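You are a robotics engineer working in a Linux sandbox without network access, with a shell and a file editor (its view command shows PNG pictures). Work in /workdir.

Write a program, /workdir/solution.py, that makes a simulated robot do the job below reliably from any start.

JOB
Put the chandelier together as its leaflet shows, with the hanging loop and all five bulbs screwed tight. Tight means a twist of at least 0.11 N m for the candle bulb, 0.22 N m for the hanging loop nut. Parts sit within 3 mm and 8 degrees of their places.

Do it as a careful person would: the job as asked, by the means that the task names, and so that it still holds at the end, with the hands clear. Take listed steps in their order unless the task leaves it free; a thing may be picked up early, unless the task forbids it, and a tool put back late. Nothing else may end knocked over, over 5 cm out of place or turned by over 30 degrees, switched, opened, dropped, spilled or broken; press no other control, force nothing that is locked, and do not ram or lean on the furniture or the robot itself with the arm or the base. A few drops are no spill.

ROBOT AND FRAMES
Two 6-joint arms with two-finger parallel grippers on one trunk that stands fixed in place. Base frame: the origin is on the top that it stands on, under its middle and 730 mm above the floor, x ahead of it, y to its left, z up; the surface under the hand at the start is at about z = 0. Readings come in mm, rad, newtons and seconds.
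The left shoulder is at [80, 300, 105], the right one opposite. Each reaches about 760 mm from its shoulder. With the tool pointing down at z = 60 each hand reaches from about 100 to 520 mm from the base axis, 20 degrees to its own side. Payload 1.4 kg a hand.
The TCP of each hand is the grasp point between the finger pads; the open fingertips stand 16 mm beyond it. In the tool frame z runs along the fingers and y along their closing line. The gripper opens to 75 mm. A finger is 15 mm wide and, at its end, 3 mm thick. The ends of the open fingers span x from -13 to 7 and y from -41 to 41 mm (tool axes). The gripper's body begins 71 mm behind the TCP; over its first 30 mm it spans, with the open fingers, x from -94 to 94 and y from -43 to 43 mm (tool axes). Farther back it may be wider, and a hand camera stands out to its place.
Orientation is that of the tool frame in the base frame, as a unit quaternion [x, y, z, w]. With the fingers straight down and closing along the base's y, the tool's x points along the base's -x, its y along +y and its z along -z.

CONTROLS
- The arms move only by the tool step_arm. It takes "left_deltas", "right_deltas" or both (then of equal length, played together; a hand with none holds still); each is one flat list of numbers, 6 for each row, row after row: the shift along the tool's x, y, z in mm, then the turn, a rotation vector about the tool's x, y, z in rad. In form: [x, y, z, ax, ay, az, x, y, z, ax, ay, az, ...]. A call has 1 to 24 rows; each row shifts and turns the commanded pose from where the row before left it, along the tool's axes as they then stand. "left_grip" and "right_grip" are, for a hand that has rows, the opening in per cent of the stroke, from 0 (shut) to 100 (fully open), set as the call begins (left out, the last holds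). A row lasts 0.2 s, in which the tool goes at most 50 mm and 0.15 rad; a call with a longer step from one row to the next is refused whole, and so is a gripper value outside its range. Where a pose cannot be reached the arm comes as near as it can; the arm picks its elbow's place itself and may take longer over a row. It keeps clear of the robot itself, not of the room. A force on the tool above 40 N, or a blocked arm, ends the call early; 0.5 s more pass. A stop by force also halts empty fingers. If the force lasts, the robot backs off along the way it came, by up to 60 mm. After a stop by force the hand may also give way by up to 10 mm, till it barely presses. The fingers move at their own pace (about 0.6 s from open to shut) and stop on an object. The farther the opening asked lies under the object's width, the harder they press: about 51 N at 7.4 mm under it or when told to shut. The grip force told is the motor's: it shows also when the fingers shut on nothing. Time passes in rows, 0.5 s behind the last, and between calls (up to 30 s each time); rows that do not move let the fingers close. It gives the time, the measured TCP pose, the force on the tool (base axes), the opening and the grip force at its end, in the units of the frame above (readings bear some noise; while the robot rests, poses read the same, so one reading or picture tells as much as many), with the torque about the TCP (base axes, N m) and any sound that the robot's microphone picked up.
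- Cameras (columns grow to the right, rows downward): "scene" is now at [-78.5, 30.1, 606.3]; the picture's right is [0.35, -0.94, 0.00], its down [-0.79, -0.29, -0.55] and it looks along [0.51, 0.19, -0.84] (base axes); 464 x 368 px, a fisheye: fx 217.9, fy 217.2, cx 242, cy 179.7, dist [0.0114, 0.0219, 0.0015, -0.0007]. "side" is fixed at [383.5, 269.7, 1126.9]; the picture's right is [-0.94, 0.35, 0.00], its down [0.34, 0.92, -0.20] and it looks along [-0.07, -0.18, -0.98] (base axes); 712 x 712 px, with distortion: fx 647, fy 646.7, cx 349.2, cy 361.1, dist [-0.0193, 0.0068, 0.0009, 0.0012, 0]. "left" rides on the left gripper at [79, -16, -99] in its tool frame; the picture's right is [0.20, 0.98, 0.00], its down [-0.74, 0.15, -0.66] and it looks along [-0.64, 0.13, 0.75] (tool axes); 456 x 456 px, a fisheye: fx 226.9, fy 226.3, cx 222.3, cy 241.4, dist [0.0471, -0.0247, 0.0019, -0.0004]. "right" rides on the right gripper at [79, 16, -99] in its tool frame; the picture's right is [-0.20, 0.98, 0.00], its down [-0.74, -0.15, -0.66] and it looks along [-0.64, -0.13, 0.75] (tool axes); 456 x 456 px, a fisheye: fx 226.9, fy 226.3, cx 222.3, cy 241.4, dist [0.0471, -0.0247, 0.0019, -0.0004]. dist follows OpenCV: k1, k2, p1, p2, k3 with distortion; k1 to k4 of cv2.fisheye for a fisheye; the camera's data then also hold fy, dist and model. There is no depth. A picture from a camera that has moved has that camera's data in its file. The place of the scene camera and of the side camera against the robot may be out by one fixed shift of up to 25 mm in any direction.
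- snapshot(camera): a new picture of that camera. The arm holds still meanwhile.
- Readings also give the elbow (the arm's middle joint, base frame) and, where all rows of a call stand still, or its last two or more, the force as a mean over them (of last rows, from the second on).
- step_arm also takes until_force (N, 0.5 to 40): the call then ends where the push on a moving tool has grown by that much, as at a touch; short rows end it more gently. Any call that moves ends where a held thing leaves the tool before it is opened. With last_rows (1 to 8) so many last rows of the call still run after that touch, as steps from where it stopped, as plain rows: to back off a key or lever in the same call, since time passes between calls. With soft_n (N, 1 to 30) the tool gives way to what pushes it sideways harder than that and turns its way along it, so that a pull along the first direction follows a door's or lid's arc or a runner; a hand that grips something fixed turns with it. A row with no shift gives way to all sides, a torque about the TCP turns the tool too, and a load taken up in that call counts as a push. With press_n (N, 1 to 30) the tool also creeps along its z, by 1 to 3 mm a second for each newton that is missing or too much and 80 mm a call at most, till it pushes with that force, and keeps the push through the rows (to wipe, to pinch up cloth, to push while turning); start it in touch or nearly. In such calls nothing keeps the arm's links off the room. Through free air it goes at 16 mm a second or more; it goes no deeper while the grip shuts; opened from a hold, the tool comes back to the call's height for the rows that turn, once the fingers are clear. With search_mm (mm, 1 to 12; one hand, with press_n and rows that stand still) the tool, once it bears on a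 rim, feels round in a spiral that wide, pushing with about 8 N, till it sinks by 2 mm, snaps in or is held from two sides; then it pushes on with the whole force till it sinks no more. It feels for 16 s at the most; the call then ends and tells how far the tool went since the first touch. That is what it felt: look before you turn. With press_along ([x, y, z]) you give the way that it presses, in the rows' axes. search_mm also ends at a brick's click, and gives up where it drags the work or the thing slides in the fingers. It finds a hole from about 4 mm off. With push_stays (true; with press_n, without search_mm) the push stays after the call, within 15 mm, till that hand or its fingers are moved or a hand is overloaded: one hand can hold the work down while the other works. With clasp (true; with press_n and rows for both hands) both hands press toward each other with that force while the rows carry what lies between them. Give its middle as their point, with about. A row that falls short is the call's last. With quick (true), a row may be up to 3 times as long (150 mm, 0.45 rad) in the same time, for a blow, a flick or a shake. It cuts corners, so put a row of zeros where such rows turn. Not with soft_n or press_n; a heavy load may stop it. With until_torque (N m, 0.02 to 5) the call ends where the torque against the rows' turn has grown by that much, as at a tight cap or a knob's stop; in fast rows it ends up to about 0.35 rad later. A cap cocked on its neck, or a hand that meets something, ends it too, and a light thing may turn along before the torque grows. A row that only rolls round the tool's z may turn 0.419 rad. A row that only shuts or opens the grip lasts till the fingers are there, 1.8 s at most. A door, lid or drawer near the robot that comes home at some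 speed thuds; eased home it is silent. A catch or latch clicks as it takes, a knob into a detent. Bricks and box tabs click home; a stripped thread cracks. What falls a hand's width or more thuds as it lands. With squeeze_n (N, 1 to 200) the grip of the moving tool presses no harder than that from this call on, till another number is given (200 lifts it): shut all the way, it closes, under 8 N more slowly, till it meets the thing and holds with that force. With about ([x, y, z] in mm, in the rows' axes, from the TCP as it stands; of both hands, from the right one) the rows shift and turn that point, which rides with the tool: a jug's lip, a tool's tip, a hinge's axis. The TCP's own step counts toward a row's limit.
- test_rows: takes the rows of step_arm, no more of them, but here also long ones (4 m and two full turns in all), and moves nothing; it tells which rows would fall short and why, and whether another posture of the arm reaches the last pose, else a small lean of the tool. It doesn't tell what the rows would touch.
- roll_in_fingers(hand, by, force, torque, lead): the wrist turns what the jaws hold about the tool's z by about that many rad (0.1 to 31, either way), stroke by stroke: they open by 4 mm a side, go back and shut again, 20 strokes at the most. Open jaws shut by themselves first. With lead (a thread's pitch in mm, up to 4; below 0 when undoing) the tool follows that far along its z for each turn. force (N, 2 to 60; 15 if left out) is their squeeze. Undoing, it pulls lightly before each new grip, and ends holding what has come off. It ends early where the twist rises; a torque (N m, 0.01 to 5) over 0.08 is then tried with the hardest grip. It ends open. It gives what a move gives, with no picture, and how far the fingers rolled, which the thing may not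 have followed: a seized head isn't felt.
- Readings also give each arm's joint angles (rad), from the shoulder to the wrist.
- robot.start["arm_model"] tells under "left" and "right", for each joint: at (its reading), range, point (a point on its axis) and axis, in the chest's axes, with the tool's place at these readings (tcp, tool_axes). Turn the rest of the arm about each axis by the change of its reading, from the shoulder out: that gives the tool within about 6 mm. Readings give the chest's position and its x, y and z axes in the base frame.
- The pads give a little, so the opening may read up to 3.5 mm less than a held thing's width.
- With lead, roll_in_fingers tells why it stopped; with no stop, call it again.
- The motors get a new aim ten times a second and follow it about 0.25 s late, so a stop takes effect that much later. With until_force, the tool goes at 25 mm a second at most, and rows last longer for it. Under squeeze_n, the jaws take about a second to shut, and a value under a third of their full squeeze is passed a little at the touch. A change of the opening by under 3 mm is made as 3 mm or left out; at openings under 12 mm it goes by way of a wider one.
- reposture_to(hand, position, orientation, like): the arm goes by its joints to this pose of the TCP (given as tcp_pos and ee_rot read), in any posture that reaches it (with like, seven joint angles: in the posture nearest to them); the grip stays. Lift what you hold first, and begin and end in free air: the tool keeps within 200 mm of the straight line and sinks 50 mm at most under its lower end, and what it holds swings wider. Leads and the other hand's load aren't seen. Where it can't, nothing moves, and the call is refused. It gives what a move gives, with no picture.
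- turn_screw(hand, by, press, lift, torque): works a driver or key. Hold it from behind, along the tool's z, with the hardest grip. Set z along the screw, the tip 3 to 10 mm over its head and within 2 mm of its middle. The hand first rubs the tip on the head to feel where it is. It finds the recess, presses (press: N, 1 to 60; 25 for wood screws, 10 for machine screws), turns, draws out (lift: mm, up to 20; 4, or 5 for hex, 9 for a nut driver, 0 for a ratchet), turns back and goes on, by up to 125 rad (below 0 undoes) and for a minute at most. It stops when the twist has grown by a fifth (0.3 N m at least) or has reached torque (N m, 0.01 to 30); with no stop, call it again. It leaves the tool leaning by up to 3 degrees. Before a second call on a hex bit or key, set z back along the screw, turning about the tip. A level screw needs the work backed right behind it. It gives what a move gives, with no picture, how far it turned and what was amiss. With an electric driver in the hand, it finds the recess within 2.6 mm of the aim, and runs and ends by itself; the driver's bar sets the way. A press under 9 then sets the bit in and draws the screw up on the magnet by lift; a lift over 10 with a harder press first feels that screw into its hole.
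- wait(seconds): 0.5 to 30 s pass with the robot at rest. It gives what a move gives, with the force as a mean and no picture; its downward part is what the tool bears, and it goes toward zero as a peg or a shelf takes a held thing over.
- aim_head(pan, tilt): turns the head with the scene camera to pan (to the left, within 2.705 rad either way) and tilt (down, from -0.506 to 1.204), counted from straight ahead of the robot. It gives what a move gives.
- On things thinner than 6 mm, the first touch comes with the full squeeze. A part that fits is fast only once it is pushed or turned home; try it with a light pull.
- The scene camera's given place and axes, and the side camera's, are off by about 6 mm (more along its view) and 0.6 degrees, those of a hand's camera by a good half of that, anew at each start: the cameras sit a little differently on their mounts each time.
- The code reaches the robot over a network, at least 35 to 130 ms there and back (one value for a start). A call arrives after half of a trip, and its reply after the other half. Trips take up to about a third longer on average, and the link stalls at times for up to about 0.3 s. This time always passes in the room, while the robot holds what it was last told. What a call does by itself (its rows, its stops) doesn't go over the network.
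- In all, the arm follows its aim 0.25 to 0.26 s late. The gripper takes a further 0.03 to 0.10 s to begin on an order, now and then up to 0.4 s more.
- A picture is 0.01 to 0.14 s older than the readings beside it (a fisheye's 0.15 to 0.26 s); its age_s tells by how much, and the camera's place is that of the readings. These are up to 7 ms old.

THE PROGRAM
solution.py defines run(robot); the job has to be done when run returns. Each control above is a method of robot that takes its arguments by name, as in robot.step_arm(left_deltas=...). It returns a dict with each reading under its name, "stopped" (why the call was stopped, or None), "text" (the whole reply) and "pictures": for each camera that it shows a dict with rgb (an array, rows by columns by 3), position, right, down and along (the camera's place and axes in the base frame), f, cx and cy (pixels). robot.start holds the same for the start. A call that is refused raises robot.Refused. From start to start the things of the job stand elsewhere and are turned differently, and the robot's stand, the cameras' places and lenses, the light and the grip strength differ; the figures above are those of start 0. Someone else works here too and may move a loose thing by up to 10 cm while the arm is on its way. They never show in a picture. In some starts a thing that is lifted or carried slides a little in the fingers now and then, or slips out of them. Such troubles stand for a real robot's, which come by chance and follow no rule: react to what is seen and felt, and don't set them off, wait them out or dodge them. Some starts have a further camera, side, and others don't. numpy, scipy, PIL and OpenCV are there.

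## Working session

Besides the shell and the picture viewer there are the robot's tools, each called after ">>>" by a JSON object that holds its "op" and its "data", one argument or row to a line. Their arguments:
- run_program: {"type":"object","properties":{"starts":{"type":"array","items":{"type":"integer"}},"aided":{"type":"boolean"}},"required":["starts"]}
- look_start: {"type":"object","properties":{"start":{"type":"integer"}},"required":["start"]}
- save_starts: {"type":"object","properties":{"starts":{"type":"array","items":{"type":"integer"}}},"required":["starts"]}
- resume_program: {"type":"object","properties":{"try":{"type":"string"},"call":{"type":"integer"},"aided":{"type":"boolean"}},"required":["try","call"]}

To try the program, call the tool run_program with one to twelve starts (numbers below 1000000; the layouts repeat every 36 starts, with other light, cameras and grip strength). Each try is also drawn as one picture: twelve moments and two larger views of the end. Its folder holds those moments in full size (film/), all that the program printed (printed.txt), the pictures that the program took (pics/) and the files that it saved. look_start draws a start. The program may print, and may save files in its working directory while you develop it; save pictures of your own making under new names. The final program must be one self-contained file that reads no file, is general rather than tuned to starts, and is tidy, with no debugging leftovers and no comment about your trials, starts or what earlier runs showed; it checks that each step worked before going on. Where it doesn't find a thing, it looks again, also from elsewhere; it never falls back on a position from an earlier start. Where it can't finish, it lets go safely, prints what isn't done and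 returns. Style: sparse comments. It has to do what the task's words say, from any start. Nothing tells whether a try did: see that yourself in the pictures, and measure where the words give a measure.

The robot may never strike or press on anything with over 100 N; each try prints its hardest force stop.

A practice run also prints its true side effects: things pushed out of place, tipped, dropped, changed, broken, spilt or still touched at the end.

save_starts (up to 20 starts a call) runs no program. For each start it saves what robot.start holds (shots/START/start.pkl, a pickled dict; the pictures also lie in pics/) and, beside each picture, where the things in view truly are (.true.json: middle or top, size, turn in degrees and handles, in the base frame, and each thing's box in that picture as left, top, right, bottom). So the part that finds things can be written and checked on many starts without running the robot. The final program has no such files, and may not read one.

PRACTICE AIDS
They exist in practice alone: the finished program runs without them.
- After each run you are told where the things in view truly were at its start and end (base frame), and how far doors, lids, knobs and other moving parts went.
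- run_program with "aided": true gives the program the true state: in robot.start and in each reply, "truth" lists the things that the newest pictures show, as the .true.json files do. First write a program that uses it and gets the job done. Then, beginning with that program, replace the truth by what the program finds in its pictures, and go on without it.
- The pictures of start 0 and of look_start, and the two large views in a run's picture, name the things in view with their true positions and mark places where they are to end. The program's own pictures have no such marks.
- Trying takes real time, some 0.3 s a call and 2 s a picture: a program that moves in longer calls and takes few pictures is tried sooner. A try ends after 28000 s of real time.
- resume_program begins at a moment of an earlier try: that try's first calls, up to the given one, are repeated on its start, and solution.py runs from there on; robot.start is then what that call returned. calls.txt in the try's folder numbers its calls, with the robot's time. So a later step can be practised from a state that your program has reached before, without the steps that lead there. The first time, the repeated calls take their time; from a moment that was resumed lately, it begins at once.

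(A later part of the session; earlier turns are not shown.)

```bash
cd /workdir && sed -n 1661,2120p solution.py
```

```text
    cost[0] *= 0.8
    ok = np.flatnonzero((room > 0.06) & (angle_between(sight, cameras[:, :3, 2]) < 0.8))
    ok = ok[arm.clearance(qs[ok], things, STROKE) > 18]
    probes = target + np.outer([-22, -8, 6, 20], UP) + np.outer([10, -10, 10, -10], np.cross(UP, across))
    best = (np.inf, None)
    for k in ok[np.argsort(cost[ok])]:
        if cost[k] > best[0]:
            break
        eye = cameras[k, :3, 3]
        near = probes + 32 * unit(eye - probes)
        hidden = np.any([t.hides(near, eye, -2) for t in things + hand_things(tools[k], STROKE)], 0)
        best = min(best, (cost[k] * (1 + 2 * hidden.mean()), k), key=lambda b: b[0])
    return None if best[1] is None else tools[best[1]]


# ---------------------------------------------------------------- looking round

# Survey poses: reach from the shoulder, bearing toward the middle, height, tilt, roll and turn of the lean.
HIGH_VIEWS = [(230, 45, 290, 42, 0, 0), (330, 15, 300, 50, 0, 30), (330, 15, 300, 50, 75, 0),
              (330, 50, 310, 50, -50, -25)]
LOW_VIEWS = [(200, 60, 175, 12, 0, 0), (200, 20, 170, 5, 0, 0), (200, -20, 170, 5, 0, 0), (200, -55, 170, 5, 0, 0),
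             (350, -20, 180, 18, 0, 0), (350, 10, 200, 25, 0, 0), (400, -10, 200, 30, 86, 0),
             (280, 10, 200, 20, -86, 0)]
FAR_VIEWS = [(430, 5, 220, 35, 0, 0), (430, -30, 200, 30, 0, 0), (420, 35, 320, 55, 0, 0)]
PARKED = [(220, -15, 280, 42, 0, 0), (220, -70, 280, 42, 0, 0)]


def survey_pose(side, reach, bearing, height, tilt, roll, lean):
    bearing, roll, lean = -SIDES[side] * np.radians([bearing, roll, lean])
    point = shoulder(side) * [1, 1, 0] + [reach * np.cos(bearing), reach * np.sin(bearing), height]
    return tool_pose(point, bearing + lean, np.radians(tilt), roll)


class Bench:
    """What the robot knows of the work top, and how it looks and gets about there."""

    def __init__(self, robot):
        self.arms = {side: Arm(robot, side) for side in SIDES}
        for arm, other in itertools.permutations(self.arms.values()):
            arm.other = other
        self.est = Estimate(self.arms)
        self.frame, self.board = self.est.frame, self.est.board
        self.loose, self.guesses, self.furniture, self.stand = [], [], [], None
        for side in SIDES:
            view = View(robot.start["pictures"][side])
            self.tint(self.arms[side], view)
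            self.est.find_mount(side, view)
        self.robot_things = [Thing(MAST, EYE, margin=8)] + [
            Thing(STAND, shift(shoulder(side) * [1, 1, 0]), margin=3) for side in SIDES]

    def things(self, arm=None, without=None):
        """All that an arm has to keep clear of."""
        out = self.robot_things + self.furniture + self.loose + self.guesses + list(self.est.mounted)
        if self.board in self.est.landmarks:
            out += [self.frame, *self.est.jig, *(Thing(shape, self.board.pose) for shape in NEIGHBOUR)]
        elif self.est.landmarks:
            out += [self.frame, *(Thing(shape, shift(self.frame.pose[:3, 3] - (25, 40, 0))) for shape in NEIGHBOUR)]
        if arm:
            out += arm.other.body(margin=22)
        return [t for t in out if t is not without]

    def allow_touch(self, depth):
        """Lets the fingers graze the board and the loose parts."""
        for thing in (*self.loose, *self.est.jig):
            thing.margin = {"slab": -1.5 - depth, "peg": -depth / 4}.get(thing.kind, -depth)

    def cargo(self, arm):
        part = self.est.part
        return apply(inverse(arm.tool) @ part.pose, SKINS[part.kind][::2]) if self.est.holder == arm.side else ()

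    def go(self, arm, tool, opening=None):
        """Takes the tool to a pose round all that is in the way."""
        goal, room = arm.joints(tool)
        if room < 0:
            raise Stuck("out of reach")
        self.make_room(arm, [arm.posture, goal])
        route = arm.route(goal, self.things(arm), self.cargo(arm), opening)
        if route is None and self.park(arm.other, goal):
            route = arm.route(goal, self.things(arm), self.cargo(arm), opening)
        if route is None:
            raise Stuck("no free way")
        if not arm.move(route, 30 if self.est.holder == arm.side else 42, **arm.grip_order(opening)):
            raise Stuck(arm.reply["stopped"] or "the arm fell short")
        self.est.set()

    def make_room(self, arm, postures, margin=25):
        if arm.gap(postures, arm.other.body()) < margin:
            self.park(arm.other, postures)

    @staticmethod
    def parking(arm, spot=PARKED[0]):
        return arm.joints(survey_pose(arm.side, *spot))[0]

    def park(self, arm, coming=()):
        """Takes an arm away from the other one and from the postures that this is coming to. Tells whether it moved."""
        postures = np.append(arm.other.posture, coming)
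        goal = max((self.parking(arm, spot) for spot in PARKED), key=lambda q: arm.other.gap(postures, arm.body(q)))
        route = abs(goal - arm.posture).max() > 0.15 and arm.route(goal, self.things(arm), self.cargo(arm))
        return bool(route) and arm.move(route)

    def snap(self, arm):
        view = arm.snap()
        view.other_arm = arm.other.body()
        self.est.travel(arm.side)
        self.est.pose_view(view)
        self.tint(arm, view)
        return view

    @staticmethod
    def tint(arm, view):
        """Gives a view its camera's colour of the work top."""
        if len(arm.woods) < 12 and (wood := view.wood_colour()) is not None:
            arm.woods.append(wood)
        view.wood = np.median(arm.woods, 0) if arm.woods else USUAL_WOOD

    def track(self, view):
        """Takes in a picture. Tells whether it shows the followed part where it was thought to be."""
        est, others = self.est, self.loose + self.furniture

        def lacks(fit, shape, least, points):
            share, count = fit.support(shape)
            return share < least and count > points

        fit = est.trial(view, others)
        if lacks(fit, FRAME, 0.42, 100) or lacks(fit, BOARD, 0.2, 150):
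            before = est.x.copy(), est.cov.copy()
            for remedy in range(3):
                est.doubt_arm(view.side, 5 * (remedy == 0))
                est.doubt(self.frame, 10 * (remedy == 1))
                if remedy == 2:
                    self.seek_frame(view)
                again = est.trial(view, others)
                if again.support(FRAME)[0] > 0.45 or again.support()[0] > fit.support()[0] + 0.15:
                    fit = again
                    break
            else:
                est.cov = before[1]
                est.set(before[0])
                est.pose_view(view)
                return False
        resting = est.part and est.holder not in SIDES
        if resting and lacks(fit, est.part.shape, 0.36 if est.part.kind == "loop" else 0.3, 25):
            before = est.cov.copy()
            if est.holder == "frame":
                est.doubt_part((0.2, 0.2, 2), (0.01, 0.01, 0.35))
            else:
                est.doubt_part(5, 0.03 if est.part.kind == "ball" and abs(est.part.axis[2]) > 0.98 else 0.25)
            again = est.trial(view, others)
            (share, count), (better, left) = fit.support(est.part.shape), again.support(est.part.shape)
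            if better > max(share + 0.13, 0.36 if est.holder else 0.43) and left > 0.6 * count:
                fit = again
            else:
                est.cov = before
        est.accept(view, fit)
        view.share = fit.support(est.part.shape)[0] if est.part else 0
        return view.share > 0.27 or view.share > 0.17 and coloured(est.part, [view], [*others, *est.jig]) > 0.55

    def look(self, arm):
        return self.track(self.snap(arm))

    def seek_frame(self, view):
        plan = Plan([view], np.array([18.0, 45, 75, 110, 140]))
        spots = plan_points(0)
        allowed = (spots[..., 0] > 170) & (spots[..., 0] < 620) & (abs(spots[..., 1]) < 380)
        place = plan.best_place(FRAME, [BRONZE, BLACK], BOARD_TOP, np.arange(18) * np.pi / 45, allowed, (8, 20))
        if self.frame in self.est.landmarks:
            known = self.est.x[Estimate.PLACES["frame"]][2]
            place[2] = known + wrap((place[2] - known) * 5) / 5
        self.est.put(self.frame, place, 20)
        self.stand = None

    def survey_views(self, poses, scatter=0.0):
        for arm in self.arms.values():
            for pose in poses:
                tool = survey_pose(arm.side, *(pose + scatter * RANDOM.normal(0, (25, 8, 4, 2, 8, 8))))
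                q, room = arm.joints(tool)
                if room > 0.01 and arm.clearance(q, self.things(arm), STROKE)[0] > 20:
                    with suppress(Stuck):
                        self.go(arm, tool, STROKE)
                        yield self.snap(arm)
            self.park(arm)

    def check_frame(self):
        """Looks from above whether the frame still stands where it did."""
        for view in self.survey_views(HIGH_VIEWS[:1], 1.0):
            self.track(view)

    def recall(self, views):
        """Goes through earlier pictures again."""
        now = {side: (arm.q, arm.strain, arm.opening) for side, arm in self.arms.items()}
        for view in views:
            arm = self.arms[view.side]
            arm.q, arm.strain, arm.opening = view.state
            view.wood = np.median(arm.woods, 0)
            self.est.travel(view.side)
            self.track(view)
        for side, arm in self.arms.items():
            arm.q, arm.strain, arm.opening = now[side]
            self.est.travel(side)

    def survey(self):
        """Calibrates the arms on the frame and the board, and finds the parts."""
        for arm in self.arms.values():
            raised = arm.joints(shift(0, 0, 25) @ arm.tool)[0]
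            arm.move([raised, self.parking(arm)])
        views = []
        for view in itertools.chain(self.survey_views(HIGH_VIEWS), self.survey_views(LOW_VIEWS)):
            if not views:
                self.seek_frame(view)
            self.track(view)
            views.append(view)
        self.furniture = [find_leaflet(views, [self.frame])]
        self.furniture[0].margin = 10
        plan = Plan(views, np.array([24.0]), [self.frame])
        near = norm(plan_points(0) - self.frame.pose[:3, 3], axis=-1) < 200
        self.est.put(self.board, plan.best_place(BOARD, [PINE], BOARD_TOP, np.linspace(-0.3, 0.3, 31), near), 4)
        self.recall(views)
        self.find_loose(views, False)
        if self.missing():
            self.take_stock(False)

    def missing(self):
        return COUNTS - Counter(part.kind for part in (*self.loose, *self.est.mounted))

    def close_ups(self, target):
        """Two pictures of a spot from different sides."""
        self.est.follow(None)
        arm, views = self.arms["left" if target[1] > 0 else "right"], []
        self.park(arm.other)
        for side in (-0.8, 0.8):
            across = apply(turn(2, side), unit((target - shoulder(arm.side)) * [1, 1, 0]))
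            tool = vantage(arm, target + 10 * UP, across, self.things(arm), (120, 160, 220), (0.7, 1.2, 2))
            if tool is not None:
                self.go(arm, tool, STROKE)
                views.append(self.snap(arm))
                self.track(views[-1])
        return views

    def take_stock(self, tumbled):
        """Looks over the work top anew for the parts that aren't on the frame."""
        self.est.follow(None)
        views = list(self.survey_views(LOW_VIEWS + FAR_VIEWS, 1.0))
        self.recall(views)
        self.find_loose(views, tumbled)

    def find_loose(self, views, tumbled):
        """Keeps the loose parts that still show in these views, and searches for the others."""
        known = [self.frame, *self.furniture, *self.est.mounted]
        for part in list(self.loose):
            others = [*known, *self.est.jig, *(p for p in self.loose if p is not part)]
            score, found = best_fit(part.kind, [part.pose], nearest_views(views, part.centre, others, 4), others)
            part.pose = found.pose
            if score < 0.33:
                self.loose.remove(part)
        sure, self.guesses = find_parts(views, self.board, self.missing(), known + self.loose, tumbled, SURE)
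        self.loose += sure
        for guess in self.guesses[:8]:
            if self.missing()[guess.kind] and is_apart(guess, self.loose):
                with suppress(Stuck):
                    views = views + self.close_ups(guess.centre)
                self.loose += find_parts(views, self.board, self.missing(), known + self.loose, tumbled, SURE)[0]
        self.guesses = []
        if self.missing():
            self.loose += find_parts(views, self.board, self.missing(), known + self.loose, tumbled, LIKELY)[0]


# ---------------------------------------------------------------- taking, placing and screwing

STANDOFF = 42.0
FINE = np.array([0.35, 0.35, 1.0, 0.012, 0.012, 0.1])
COARSE = np.array([0.7, 0.7, 0.7, 0.03, 0.03, 0.03])

# How far aside a part may be when it is let into its seat.
LEEWAY = {"cup": 0.5, "sleeve": 0.5, "loop": 0.6, "bulb": 1.2}

# A moment that the joints' friction alone doesn't give, in N m.
RESISTING = 0.28


class Hands(Bench):

    def slide(self, arm, tool, speed=15.0, free=True):
        """Takes the tool straight to a pose."""
        line = arm.line(tool)
        self.make_room(arm, line, 2)
        done = arm.move(line, speed, free)
        self.est.set()
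        if not done:
            raise Stuck(arm.reply["stopped"] or "the arm fell short")

    def settle(self, part):
        """Stands a part exactly upright on the top under it if it nearly is. Tells whether it was."""
        points = apply(part.pose, SKINS[part.kind])
        over = on_board(self.board, points)
        ground = BOARD_TOP * over.any()
        if part.kind == "cup" and abs(points[:, 2].min() - ground - 8) < 3:
            ground += 8
        if abs(part.axis[2]) < 0.994 or over.any() != over.all() or abs(points[:, 2].min() - ground) > 4:
            return False
        axis = UP * np.sign(part.axis[2])
        part.pose = moved(part, part.pose, np.r_[0, 0, 0, np.cross(part.axis, axis)])
        part.pose = shift(0, 0, ground - apply(part.pose, SKINS[part.kind])[:, 2].min()) @ part.pose
        return True

    def close_in(self, arm, goal):
        """Corrects the open hand's pose by sight for as long as that helps. goal() gives the pose."""
        last = np.inf
        for _ in range(4):
            self.look(arm)
            error = offset(arm.tool, goal())
            size = norm(error / COARSE)
            if size < 2.2 or 4.5 > size > 0.85 * last or not arm.adjust(arm.tool[:3, 3], error, COARSE, False):
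                break
            last = size
        if size > 12:
            arm.shunned.append(arm.posture)
            raise Stuck("the fingers don't get to it")

    def approach(self, pick):
        """Brings the fingers to a part."""
        arm, part, est = pick.arm, pick.part, self.est
        part.pose = pick.pose
        est.follow(None)
        self.go(arm, shift(STANDOFF * pick.way_in) @ pick.pose @ pick.hold, pick.opening)
        est.follow(part, None, *(((2.5, 2.5, 0.5), 0.01) if self.settle(part) else (2.5, 0.1)))
        view = self.snap(arm)
        if not self.track(view) or swap_ends(part, [view], self.things(without=part)):
            est.follow(None)
            raise Stuck(f"the {part.kind} doesn't lie as it seemed to")
        pick.pose = part.pose
        if not pick.find_ways(self.things()):
            raise Stuck("no room to grip")
        for _ in range(2):
            ready = shift(14 * pick.way_in) @ part.pose @ pick.hold
            self.slide(arm, ready)
            self.look(arm)
            if norm(offset(arm.tool, ready)[:3]) < 6:
                break
        self.slide(arm, part.pose @ pick.hold, free=False)
        self.close_in(arm, lambda: part.pose @ pick.hold)

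    def push(self, pick):
        arm, part = pick.arm, pick.part
        self.approach(pick)
        self.est.follow(None)
        self.slide(arm, shift(pick.push) @ arm.tool, 3, False)
        part.pose = shift(0.85 * pick.push) @ part.pose
        self.slide(arm, shift(-0.2 * pick.push) @ arm.tool, 8, False)
        self.let_go(arm, 1)
        self.take_stock(True)

    def take(self, pick):
        arm, part, est = pick.arm, pick.part, self.est
        self.approach(pick)
        arm.set_grip(0, GRIPS[part.kind].squeeze)
        if not -6.5 < arm.opening - pick.width < 3:
            raise Stuck("the grip missed")
        self.loose.remove(part)
        part.pose = shift(-arm.tool[:3, 1] * apply(inverse(arm.tool) @ part.pose, part.shape.centre)[1]) @ part.pose
        est.follow(part, arm.side, 1.0, 0.06)
        self.slide(arm, shift(STANDOFF * pick.way_up) @ arm.tool)
        self.check_hold(arm, [arm])

    def holds(self, arm):
        return self.est.holder == arm.side and arm.opening > GRIPS[self.est.part.kind].widths.min() - 10

    def check_hold(self, arm, eyes, wary=False, lead=0.05):
        """Looks at the held part, and finds it again if it has slid in the fingers. Tells whether it was made out."""
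        part, views = self.est.part, [self.snap(eye) for eye in eyes]
        seen = [self.track(view) for view in views]
        if self.holds(arm) and (wary or min(view.share for view in views) < 0.33):
            things = self.things()
            score, found = best_fit(part.kind, slides(part, arm.tool), views, things)
            score *= bore_bonus(found, views, things) / bore_bonus(part, views, things)
            if score > max(score_at(part, views, things) + lead, LIKELY):
                part.pose = found.pose
                self.est.follow(part, arm.side, 1.0, 0.05)
                seen = [self.track(view) for view in views]
        if not self.holds(arm):
            raise Stuck(f"the {part.kind} has slipped out")
        return any(seen)

    def let_go(self, arm, opening):
        """Opens the fingers and draws them back."""
        arm.set_grip(opening)
        way, _ = way_out(arm, arm.tool, self.things(), opening)
        self.slide(arm, shift(STANDOFF * way) @ arm.tool, 20)

    def watch(self, arm, target, tools):
        """Posts the other camera where it sees what this arm's own can't. Gives the arms that then see the target."""
        other = arm.other
        sight = target - (tools[0] @ arm.mount)[:3, 3]
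        things = self.things() + [t for q in arm.joints(np.array(tools))[0] for t in arm.body(q, 8)]
        tool = vantage(other, target, unit(np.cross(UP, sight)), things + arm.body(margin=8))
        route = tool is not None and other.route(other.joints(tool)[0], self.things(other))
        if not route:
            self.park(other)
            return [arm]
        if norm(offset(other.tool, tool)) > 1:
            other.move(route)
        return [other, arm]

    def misfit(self, goal):
        """The shift and turn that bring the followed part to a pose, apart from a turn about its axis."""
        part = self.est.part
        return np.r_[goal[:3, 3] - part.pose[:3, 3], np.cross(part.axis, goal[:3, 2])]

    def height(self, seat):
        return -self.misfit(seat.pose())[2]

    def bring(self, arm, goal, speed, free):
        """Takes the held part straight to a pose."""
        part = self.est.part
        self.slide(arm, nudged(part.pose, self.misfit(goal)) @ inverse(part.pose) @ arm.tool, speed, free)

    def enter(self, arm, eyes, seat):
        """Lines the held part up with the mouth of its seat and lets it in, unless it has swung in the fingers."""
        est, pushes, tries, dither = self.est, 0, 0, EYE
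        for count in range(36):
            seen = self.check_hold(arm, eyes, count % 10 == 0 and len(eyes) > 1, 0.05 if count < 10 else 0.02)
            if not seen and seat.depth and not self.check_hold(arm, eyes):
                raise Stuck("it can't be made out in the fingers")
            error = self.misfit(dither @ seat.mouth)
            height, aside, lean = -error[2], norm(error[:2]), norm(error[3:])
            if lean > (0.11 if height > 12 else 0.17):
                self.slide(arm, shift(0, 0, max(15 - height, 0)) @ arm.tool)
                return False
            if not seat.depth:
                self.bring(arm, seat.pose(-1), 8, False)
                return True
            if height < (-1.3 if seat.kind == "bulb" else -2.3) and aside < 2.5:
                return True
            tries += height < 5
            lined_up = height < 5 and aside < LEEWAY.get(seat.kind, 0.9) + 0.05 * tries and lean < 0.035 + 0.004 * tries
            if pushes == 1 or lined_up and not pushes:
                pushes += 1
                self.bring(arm, dither @ seat.pose(seat.depth - 5.5), 8, False)
                est.doubt_part(0.5, 0.03)
                est.doubt(self.frame, 0.5)
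                continue
            if pushes:
                pushes, tries, dither = 0, 0, shift(*RANDOM.normal(0, 0.3, 2), 0)
            if height > 12:
                self.bring(arm, seat.pose(seat.depth + 7), 15, True)
            else:
                goal = dither @ seat.pose(seat.depth + np.clip(height, 2, 3))
                tries += 3 * (not arm.adjust(est.part.pose[:3, 3], self.misfit(goal), FINE, height > 1.5))
            est.doubt_part(0.05, 0.002)
            est.doubt(self.frame, 0.02)
        raise Stuck("it doesn't go in")

    def hover(self, arm, seat):
        """Carries the held part to above its seat. Gives the arms that watch and the height at which to let go."""
        hold = inverse(self.est.part.pose) @ arm.tool
        cost, release = (x[0] for x in seat_efforts(arm, seat, hold[None], arm.opening + 2, self.things()))
        k = cost.argmin()
        if cost[k] == np.inf:
            raise Stuck("it is held the wrong way")
        tools = [seat.pose(height) @ HEADINGS[k] @ hold for height in (seat.depth + 20, release[k])]
        self.go(arm, tools[0])
```

```bash
cd /workdir && sed -n 2121,2580p solution.py
```

```text
        self.est.doubt_part(0.4, 0.02)
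        return self.watch(arm, seat.mouth[:3, 3], tools) if seat.base is self.frame else [arm], release[k]

    def put_on(self, arm, seat):
        """Lowers the held part onto its seat; gives the arms that watch."""
        est = self.est
        for _ in range(3):
            eyes, release = self.hover(arm, seat)
            if self.enter(arm, eyes, seat):
                break
        else:
            raise Stuck("it keeps swinging in the fingers")
        height = seat.depth
        while height > release + 4:
            height = max(release, height - 45)
            self.bring(arm, seat.pose(height), 10, False)
            est.doubt_part(0.5, 0.03)
            est.doubt(self.frame, 1.0)
            for eye in eyes:
                self.look(eye)
        return eyes

    def put_down(self, arm, rest):
        est, part = self.est, self.est.part
        self.put_on(arm, rest)
        est.follow(None)
        self.loose.append(part)
        self.let_go(arm, widened(arm.opening + 2, WIDE))
        est.follow(part, None, 2.5, 0.15)
        if not self.look(arm):
            raise Stuck(f"the {part.kind} has rolled away")
        est.follow(None)

    def mount(self, arm, seat):
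        """Puts the held part on the frame and sees that it has come home."""
        est, part = self.est, self.est.part
        eyes = self.put_on(arm, seat)
        if seat.screwed:
            return self.screw(arm, seat)
        self.fix(part, seat)
        self.let_go(arm, widened(arm.opening + 2, NARROW + 2))
        del est.mounted[part]
        est.doubt(self.frame, 1.0)
        est.follow(part, "frame", (0.6, 0.6, 1.5), 0.03)
        seen = [self.look(eye) for eye in eyes]
        if not any(seen) or norm(self.misfit(seat.pose())[:3]) > 2.8:
            raise Stuck("it hasn't come home")
        self.fix(part, seat)

    def fix(self, part, seat):
        self.est.follow(None)
        self.est.mounted[part] = seat.local @ turn(2, seat.spin(part))
        self.est.set()

    def swings(self, seat, tilts, headings):
        """Tool poses for turning the followed part."""
        return seat.pose(max(self.height(seat), 0)) @ turn(2, headings) @ hold_at(THREADS[seat.kind].grip, tilts)

    def best_swing(self, arm, seat):
        """The longest clockwise stroke that an arm has on the followed part: its angle, tilt and first heading."""
        tilts, headings = np.radians(np.arange(20, 76, 5)), np.arange(72) * np.pi / 36
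        tools = self.swings(seat, tilts[:, None], headings)
        cost = effort(arm, tools, self.things() + arm.other.body(self.parking(arm.other)), 52)
        angles = swing_counts(cost < 4) * np.pi / 36
        if seat.kind == "loop":
            # The fingers have to meet either the nut or both sides of the ring.
            angles[abs(abs(tools[..., :3, 1] @ self.est.part.pose[:3, 0]) - 0.56) < 0.23] = 0
        merit = angles - 0.12 * np.minimum(cost, 99) - 0.1 * abs(tilts[:, None] - 0.85)
        i, j = np.unravel_index(merit.argmax(), merit.shape)
        return angles[i, j], tilts[i], headings[j]

    def regrip(self, arm, seat, may_swap):
        """Takes a new hold for turning; gives the arm that has it."""
        est, opening = self.est, 54
        options = {a: self.best_swing(a, seat) for a in self.arms.values() if a is arm or may_swap}
        new = max(options, key=lambda a: options[a][0] * (1.35 if a is arm else 1))
        angle, tilt, heading = options[new]
        if angle < 0.3:
            raise Stuck("no room to turn it")
        way = None
        if arm:
            arm.set_grip(opening)
            self.thread_on(seat, 0)
            now = inverse(seat.pose()) @ arm.tool
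            back = (heading - np.arctan2(-now[0, 1], now[1, 1]) + 1.5) % (2 * np.pi) - 1.5
            first = np.arctan2(-now[2, 0], -now[2, 2]), heading - back
            way = self.swings(seat, *np.linspace(first, (tilt, heading), 20).T)
        if new is arm and effort(arm, way[2:], self.things(arm), opening).max() < np.inf:
            arm.move(arm.joints(way)[0], 13)
        else:
            tool = self.swings(seat, tilt, heading)
            self.loose.append(est.part)
            try:
                if arm:
                    self.let_go(arm, opening)
                self.park(new.other)
                way, _ = way_out(new, tool, self.things(), opening)
                self.go(new, shift(STANDOFF * way) @ tool, opening)
            finally:
                self.loose.remove(est.part)
            for distance in (14, 0):
                self.look(new)
                self.slide(new, shift(distance * way) @ self.swings(seat, tilt, heading))
        est.doubt(self.frame, 0.5)
        self.close_in(new, lambda: self.swings(seat, tilt, heading))
        new.set_grip(0, self.squeeze(seat))
        if new.opening < 15:
            raise Stuck(f"the {seat.kind} has come off")
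        return new

    def squeeze(self, seat):
        return THREADS[seat.kind].squeeze if self.height(seat) < 3 else GRIPS[seat.kind].squeeze

    def room_to_turn(self, arm, seat):
        axis, angles = seat.pose(), np.arange(1, 40) * 0.08
        cost = effort(arm, axis @ turn(2, -angles) @ inverse(axis) @ arm.tool, self.things(arm), arm.opening + 4)
        return 0.08 * np.argmax(np.r_[cost, 99] > 6)

    def thread_on(self, seat, turned):
        """Reckons where the followed part is on its thread after a turn."""
        part, thread, height = self.est.part, THREADS[seat.kind], self.height(seat)
        height = min(max(height - thread.lead * turned, min(height, 0)), thread.start)
        part.pose = seat.pose(height) @ turn(2, seat.spin(part) - turned)
        self.est.follow(part, "frame", (0.25, 0.25, 0.4), (0.012, 0.012, 0.15))

    def stroke(self, arm, seat, angle, speed, sink, steer=0, **options):
        """Turns the gripped part clockwise. Gives the moment read at the end, or None if it was stopped."""
        start, axis = arm.tool, seat.pose()
        share = np.linspace(0, 1, int(angle / 0.12) + 2)[1:]
        drift = np.outer(share, steer - THREADS[seat.kind].lead * angle * UP) - sink * UP
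        tools = shift(drift) @ axis @ turn(2, -angle * share) @ inverse(axis) @ start
        done = arm.move(arm.joints(tools)[0], speed, False, **options)
        turned = -offset(start, arm.tool)[5]
        self.thread_on(seat, turned)
        self.est.doubt(self.frame, 3.0)
        self.look(arm)
        return arm.reply[arm.side + "_moment"][2] if done else None

    def screw(self, arm, seat):
        """Turns the followed part home and tightens it. arm holds it, if any does."""
        est, thread = self.est, THREADS[seat.kind]
        self.thread_on(seat, 0)
        if arm:
            self.park(arm.other)
        if self.stand is None:
            self.stand = self.frame.pose
        first, total, moment, slips = self.height(seat), 0.0, 0.0, 0
        while slips < 3 and (moment or 0) < thread.tight:
            room = self.room_to_turn(arm, seat) if arm and arm.opening > 15 else 0
            if room < 0.25:
                arm = self.regrip(arm, seat, arm is None or total > 2.5)
                room = max(self.room_to_turn(arm, seat), 0.25)
            height, counted, stood = self.height(seat), first - thread.lead * total, self.frame.pose
            if counted < height - 5:
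                raise Stuck("the thread doesn't take")
            free = (np.clip(counted, height - 1.5, height) - thread.near) / thread.lead
            if free > 0.3 and moment is not None and moment < RESISTING:
                # The soft arm drags the frame about, so each stroke leans back toward where it stood.
                angle, strayed = min(room, free), offset(self.stand @ seat.local, seat.pose())[:3]
                steer = -strayed * angle / max(4, norm(strayed) / 2.5)
                moment = self.stroke(arm, seat, angle, 13, 0.5 if total else 1.5, steer, until_torque=0.45)
            else:
                if arm.squeeze < self.squeeze(seat):
                    arm.set_grip(0, self.squeeze(seat))
                angle = min(room, 0.16 if (moment or 0) > 0.2 else 0.33)
                moment = self.stroke(arm, seat, angle, 3, thread.press + 8 * slips)
                slips += (moment or 0) > RESISTING and offset(self.frame.pose, stood)[5] > 0.05
            total += angle
        if self.height(seat) > 2.8:
            raise Stuck("it jams on its thread")
        self.fix(est.part, seat)
        self.let_go(arm, 54)


# ---------------------------------------------------------------- what to take next

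EASY, DETOUR, CRAMPED = 4.5, 2.5, 7.0


class Planner:
    """Works out the next pick toward filling a seat."""

    def __init__(self, bench):
        self.bench, self.arms, self.things = bench, list(bench.arms.values()), bench.things()

    def without(self, part):
        return [t for t in self.things if t is not part]

    def rests(self, part, shun=None):
        """Free places to put a part down, in each way that it can rest."""
        board, things = self.bench.board, self.without(part)
        spots = np.mgrid[180:561:20, -500:501:20, :1].reshape(3, -1).T.astype(float)
        high = on_board(board, spots, -45)
        spots[high, 2] = BOARD_TOP
        spots = spots[high | ~on_board(board, spots, 55) & on_board(board, spots, (200, 0))]
        others = [t for t in things + [shun] * bool(shun) if t.kind != "slab"]
        room = np.min([t.distance(spots + h * UP) for t in others for h in (10, 60)], 0)
        room = np.minimum(room, 110) - 0.02 * norm(spots - part.centre, axis=1)
        out = []
        for _ in range(8):
            spot = spots[room.argmax()]
            if room.max() < 50:
                break
            room[norm(spots - spot, axis=1) < 110] = 0
            for T, headings in attitudes(part.kind, part.axis[2] < -0.5):
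                count = 12 if T[2, 2] < 0.5 else min(len(headings), 4)
                out += [Seat(part.kind, board, inverse(board.pose) @ shift(spot) @ R @ T)
                        for R in turn(2, np.arange(count) * (np.pi / 6 if count > 4 else np.pi / 4))]
        if part.kind == "bulb":
            holders = [Seat("bulb", board, shift(x, y, HOLDER_TOP - 11), 11) for x, y in PEGS[0][1]]
            out += [seat for seat in holders if all(t.distance(seat.pose(25)[:3, 3]) > 25 for t in self.bench.loose)]
        return out

    @staticmethod
    def taking(arm, kind, pose, things, onward):
        """The cost of each grip on a part at this pose, with what follows."""
        costs = [pick_efforts(arm, kind, T, things, onward < np.inf)[0].min(1) for T in flips(kind, pose)]
        return np.min(costs, 0) + onward

    def first_grips(self, part, things):
        return {arm: self.taking(arm, part.kind, part.pose, things, 0 * GRIPS[part.kind].costs) for arm in self.arms}

    def relay(self, part, onwards=None, shun=None):
        """The best way to put a part down elsewhere, given what each grip will cost from there."""
        kind, things, grips = part.kind, self.without(part), GRIPS[part.kind]
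        first, options = self.first_grips(part, self.things), []
        for rest in self.rests(part, shun) if min(map(min, first.values())) < np.inf else []:
            lying = things + [Thing(part.shape, rest.pose())]
            later = min(self.taking(arm, kind, rest.pose(), lying, onward).min()
                        for arm, onward in onwards.items()) if onwards else 0
            for arm, cost in first.items():
                if later + cost.min() < min((o[0] for o in options), default=np.inf) + 1:
                    placing = seat_efforts(arm, rest, grips.poses, grips.widths, things, cost[:, None] < np.inf)[0]
                    placing = placing.min(1) + later + 0.5 * (rest.local[2, 2] < 0.5)
                    options.append(((cost + placing).min(), arm, rest, placing))
        for cost, arm, rest, placing in sorted(options, key=lambda o: o[0])[:6]:
            if cost < np.inf and (pick := best_pick(arm, part, rest, self.things, placing)):
                pick.cost += DETOUR
                return pick
        return None

    def blocker(self, part):
        """The neighbour that is most in the way of gripping a part, if any is."""
        gaps = {t: t.distance(apply(part.pose, SKINS[part.kind])).min() for t in self.bench.loose if t is not part}
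        near = sorted((t for t in gaps if gaps[t] < 80), key=gaps.get)
        if self.hardship(part, near) > self.hardship(part) - 3:
            return None
        return min(near, key=lambda t: self.hardship(part, [t]))

    def shove(self, part):
        """The best way to push a part into the open with the shut fingers."""
        things, points, steps = self.without(part), apply(part.pose, SKINS[part.kind]), np.array([0, 8, 18, 30, 45])
        low, high, options = points[:, 2].min(), points[:, 2].max(), []
        walls = [t for t in things if t.kind != "slab" or low < BOARD_TOP / 2]
        leans = tool_pose((0, 0, 0), np.arange(12)[:, None] * np.pi / 6, np.radians([-40, -20, 0, 20, 40]))
        for way in HEADINGS[::2, :3, 0]:
            rooms = [min(t.distance(points + step * way).min() for t in walls) for step in steps]
            over = on_board(self.bench.board, points + steps[-1] * way)
            if min(rooms) < min(rooms[0], 0) - 1 or rooms[-1] < 8 or over.any() != over.all():
                continue
            pushed = Thing(part.shape, shift(steps[-1] * way) @ part.pose, part.kind)
            later = self.hardship(pushed, [part]) + sum(max(130 - g.distance(pushed.centre), 0) for g in GUARDS) / 12
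            for height in (low + 6, min(high - 6, low + 20)):
                upper = points[points[:, 2] > height + 2] * [1, 1, 0]
                rel = upper - upper.mean(0)
                back = np.max(-rel @ way - norm(np.cross(rel, way), axis=1) ** 2 / 20) + 8
                tips = upper.mean(0) + height * UP + np.outer(1.15 * steps - back, way)
                tools = shift(tips)[:, None] @ leans.reshape(-1, 4, 4) @ shift(0, 0, -16)
                for arm in self.arms:
                    cost = effort(arm, tools[0], self.things, 0)
                    cost += effort(arm, tools, things, 0, cost < np.inf).max(0)
                    cost = cost / 4 + later + (height - low) / 20
                    hold = inverse(part.pose) @ tools[0, cost.argmin()]
                    options.append(Pick(cost.min(), arm, part, part.pose, hold, 0, 0, None, tips[-1] - tips[0]))
        options.sort(key=lambda p: p.cost)
        return next((p for p in options if p.cost < np.inf and p.find_ways(self.things)), None)

    def hardship(self, part, gone=()):
        """The cost of the easiest grip on a part."""
        return min(30, *map(min, self.first_grips(part, [t for t in self.things if t not in gone]).values()))

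    def choose(self, seat, detours, scatter):
        """A pick for this seat; or, if that isn't easy, one that makes it easier. None if there is none."""
        parts, grips = [p for p in self.bench.loose if p.kind == seat.kind], GRIPS[seat.kind]
        onwards = {arm: seat_efforts(arm, seat, grips.poses, grips.widths, self.things)[0].min(1)
                   + RANDOM.uniform(0, scatter, len(grips.poses)) for arm in self.arms}
        easy = min(map(min, onwards.values())) + EASY
        if easy == np.inf:
            return None
        best = cheapest(best_pick(arm, part, seat, self.things, onwards[arm]) for arm in self.arms for part in parts)
        if best and (best.cost < easy or not detours):
            return best
        for part in sorted(parts, key=self.hardship):
            best = cheapest([best, self.relay(part, onwards)])
            if best and best.cost < easy + DETOUR:
                return best
        for part in [best.part] if best else parts:
            if (other := self.blocker(part)) and (pick := self.relay(other, shun=part)):
                return pick if not best or pick.cost + 2 < best.cost else best
            if detours and self.hardship(part) > CRAMPED and (pick := self.shove(part)):
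                return pick
        return best


# ---------------------------------------------------------------- the job

ATTEMPTS = 10
INSPECTED = (*COLUMN, "loop")


class Job(Hands):

    def seats(self):
        """The places of the parts, in the leaflet's order."""
        out, z = [], HUB_TOP
        for kind in INSPECTED:
            out.append(Seat(kind, self.frame, shift(0, 0, z), STEM_TOP - z))
            z += SKINS[kind][:, 2].max()
        spots = [apply(turn(2, k * 0.4 * np.pi), (ARM_SPAN, 0, 0)) for k in range(5)]
        spots.sort(key=lambda p: -apply(self.frame.pose, p)[0])
        for kind, z in (("cup", COLLAR_TOP), ("sleeve", COLLAR_TOP + 2.7), ("bulb", SOCKET_TOP - 11)):
            out += [Seat(kind, self.frame, shift(x, y, z), SOCKET_TOP - z) for x, y, _ in spots]
        return out

    def inspect(self, part):
        """Makes out from close by how a part lies."""
        views, others = self.close_ups(part.centre), self.things(without=part)
        if not views:
            return
        score, found = make_out(part, views, others)
        if score < 0.22:
            self.loose.remove(part)
            raise Stuck(f"the {part.kind} isn't where it was")
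        part.pose = found.pose

    def find_on(self, seat):
        """Looks whether a part is on its seat already, and if so follows it."""
        views = self.close_ups(apply(seat.pose(), SHAPES[seat.kind].centre))
        spins = turn(2, np.arange(4 if seat.kind == "loop" else 1) * np.pi / 4)
        poses = [seat.pose(height) @ R for height in np.arange(0, seat.depth, 7) for R in spins]
        score, part = best_fit(seat.kind, poses, views, self.things())
        if score > 0.22 + angle_between(part.axis, UP) and norm(offset(seat.pose(), part.pose)[:2]) < 4:
            self.est.follow(part, "frame", 0.5, 0.02)
            return part
        return None

    def free_hands(self):
        """Puts down what is held and takes both hands out of the way."""
        est = self.est
        for arm in self.arms.values():
            if self.holds(arm):
                self.set_aside(arm)
        est.follow(None)
        for arm in self.arms.values():
            opening = max(arm.opening, min(arm.opening + 14, STROKE), 40)
            if arm.clearance(arm.posture, self.things(), opening)[0] < 20 or arm.grip == 0:
                self.let_go(arm, opening)
        for arm in self.arms.values():
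            self.park(arm)

    def set_aside(self, arm):
        part = self.est.part
        hold, points = inverse(part.pose) @ arm.tool, apply(part.pose, SKINS[part.kind])
        if lift := next((h for h in range(0, 150, 10) if self.frame.distance(points + h * UP).min() > 5), 0):
            self.slide(arm, shift(0, 0, lift) @ arm.tool, 10, False)
        places = Planner(self).rests(part)
        for gap in (0, 5, 12, 25):
            rests = [Seat(part.kind, self.board, shift(0, 0, gap) @ p.local, p.depth) for p in places]
            costs = [seat_efforts(arm, rest, hold[None], arm.opening + 2, self.things())[0].min() for rest in rests]
            if min(costs, default=np.inf) < np.inf:
                return self.put_down(arm, rests[np.argmin(costs + RANDOM.uniform(0, 1, len(costs)))])
        raise Stuck("no place to put it down")

    def leave(self):
        """Frees the hands; if that fails, lowers what is held as far as it goes and lets go there."""
        for _ in range(3):
            with suppress(Stuck):
                return self.free_hands()
        for arm in filter(self.holds, self.arms.values()):
            qs, room = arm.joints(shift(0, 0, -np.arange(0, 400, 4)) @ arm.tool)
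            free = (room > -0.05) & (arm.clearance(qs, self.things(arm), cargo=self.cargo(arm)) > -2)
            with suppress(Stuck):
                arm.move(qs[:max(free.argmin() - 1, 1)], 15, False)
        self.est.follow(None)
        for arm in self.arms.values():
            with suppress(Stuck):
                arm.set_grip(STROKE)
                self.park(arm)

    def next_pick(self, seat, detours, scatter):
        parts = [p for p in self.loose if p.kind == seat.kind]
        if not parts:
            raise Stuck(f"no {seat.kind} in sight")
        if seat.kind in INSPECTED:
            self.inspect(parts[0])
        for depth in (0, 3, 6):
            self.allow_touch(depth)
            if pick := Planner(self).choose(seat, detours, scatter):
                return pick
        raise Stuck("no way to grip it and put it on")

    def fetch(self, seat, scatter=0):
        """Gets a part onto a seat, by way of other places if need be. Scatter varies the choice of grip."""
        for detours in (True, True, True, False, False):
            try:
                pick = self.next_pick(seat, detours, scatter)
                (self.take if pick.seat else self.push)(pick)
            finally:
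                self.allow_touch(0)
            if pick.seat is seat:
                return self.mount(pick.arm, seat)
            if pick.seat:
                self.put_down(pick.arm, pick.seat)
        raise Stuck("no good grip")

    def fill(self, seat):
        """Tells whether the seat could be filled."""
        mounted = dict(self.est.mounted)
        for attempt in range(ATTEMPTS):
            try:
                if attempt:
                    self.leave()
                    self.est.mounted = dict(mounted)
                    self.check_frame()
                    if part := self.find_on(seat):
                        self.finish(part, seat)
                        return True
                    self.take_stock(True)
                self.fetch(seat, np.clip(attempt - 1, 0, 2) * 2)
                return True
            except (Stuck, np.linalg.LinAlgError) as trouble:
                print(f"{seat.kind}: {trouble}")
        return False

    def finish(self, part, seat):
        """Brings home a part that is on its seat already."""
        if seat.screwed:
            return self.screw(None, seat)
        if self.height(seat) > 2.8:
            self.est.follow(None)
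            self.loose.append(part)
            return self.fetch(seat)
        self.fix(part, seat)


def run(robot):
    job = Job(robot)
    left = Counter(COUNTS)
    try:
        job.survey()
        left -= Counter(seat.kind for seat in itertools.takewhile(job.fill, job.seats()))
    except Stuck as trouble:
        print(trouble)
    job.leave()
    if left:
        print("Not done:", ", ".join(f"{count} x {kind}" for kind, count in left.items()))
    else:
        print("The chandelier is put together.")
```

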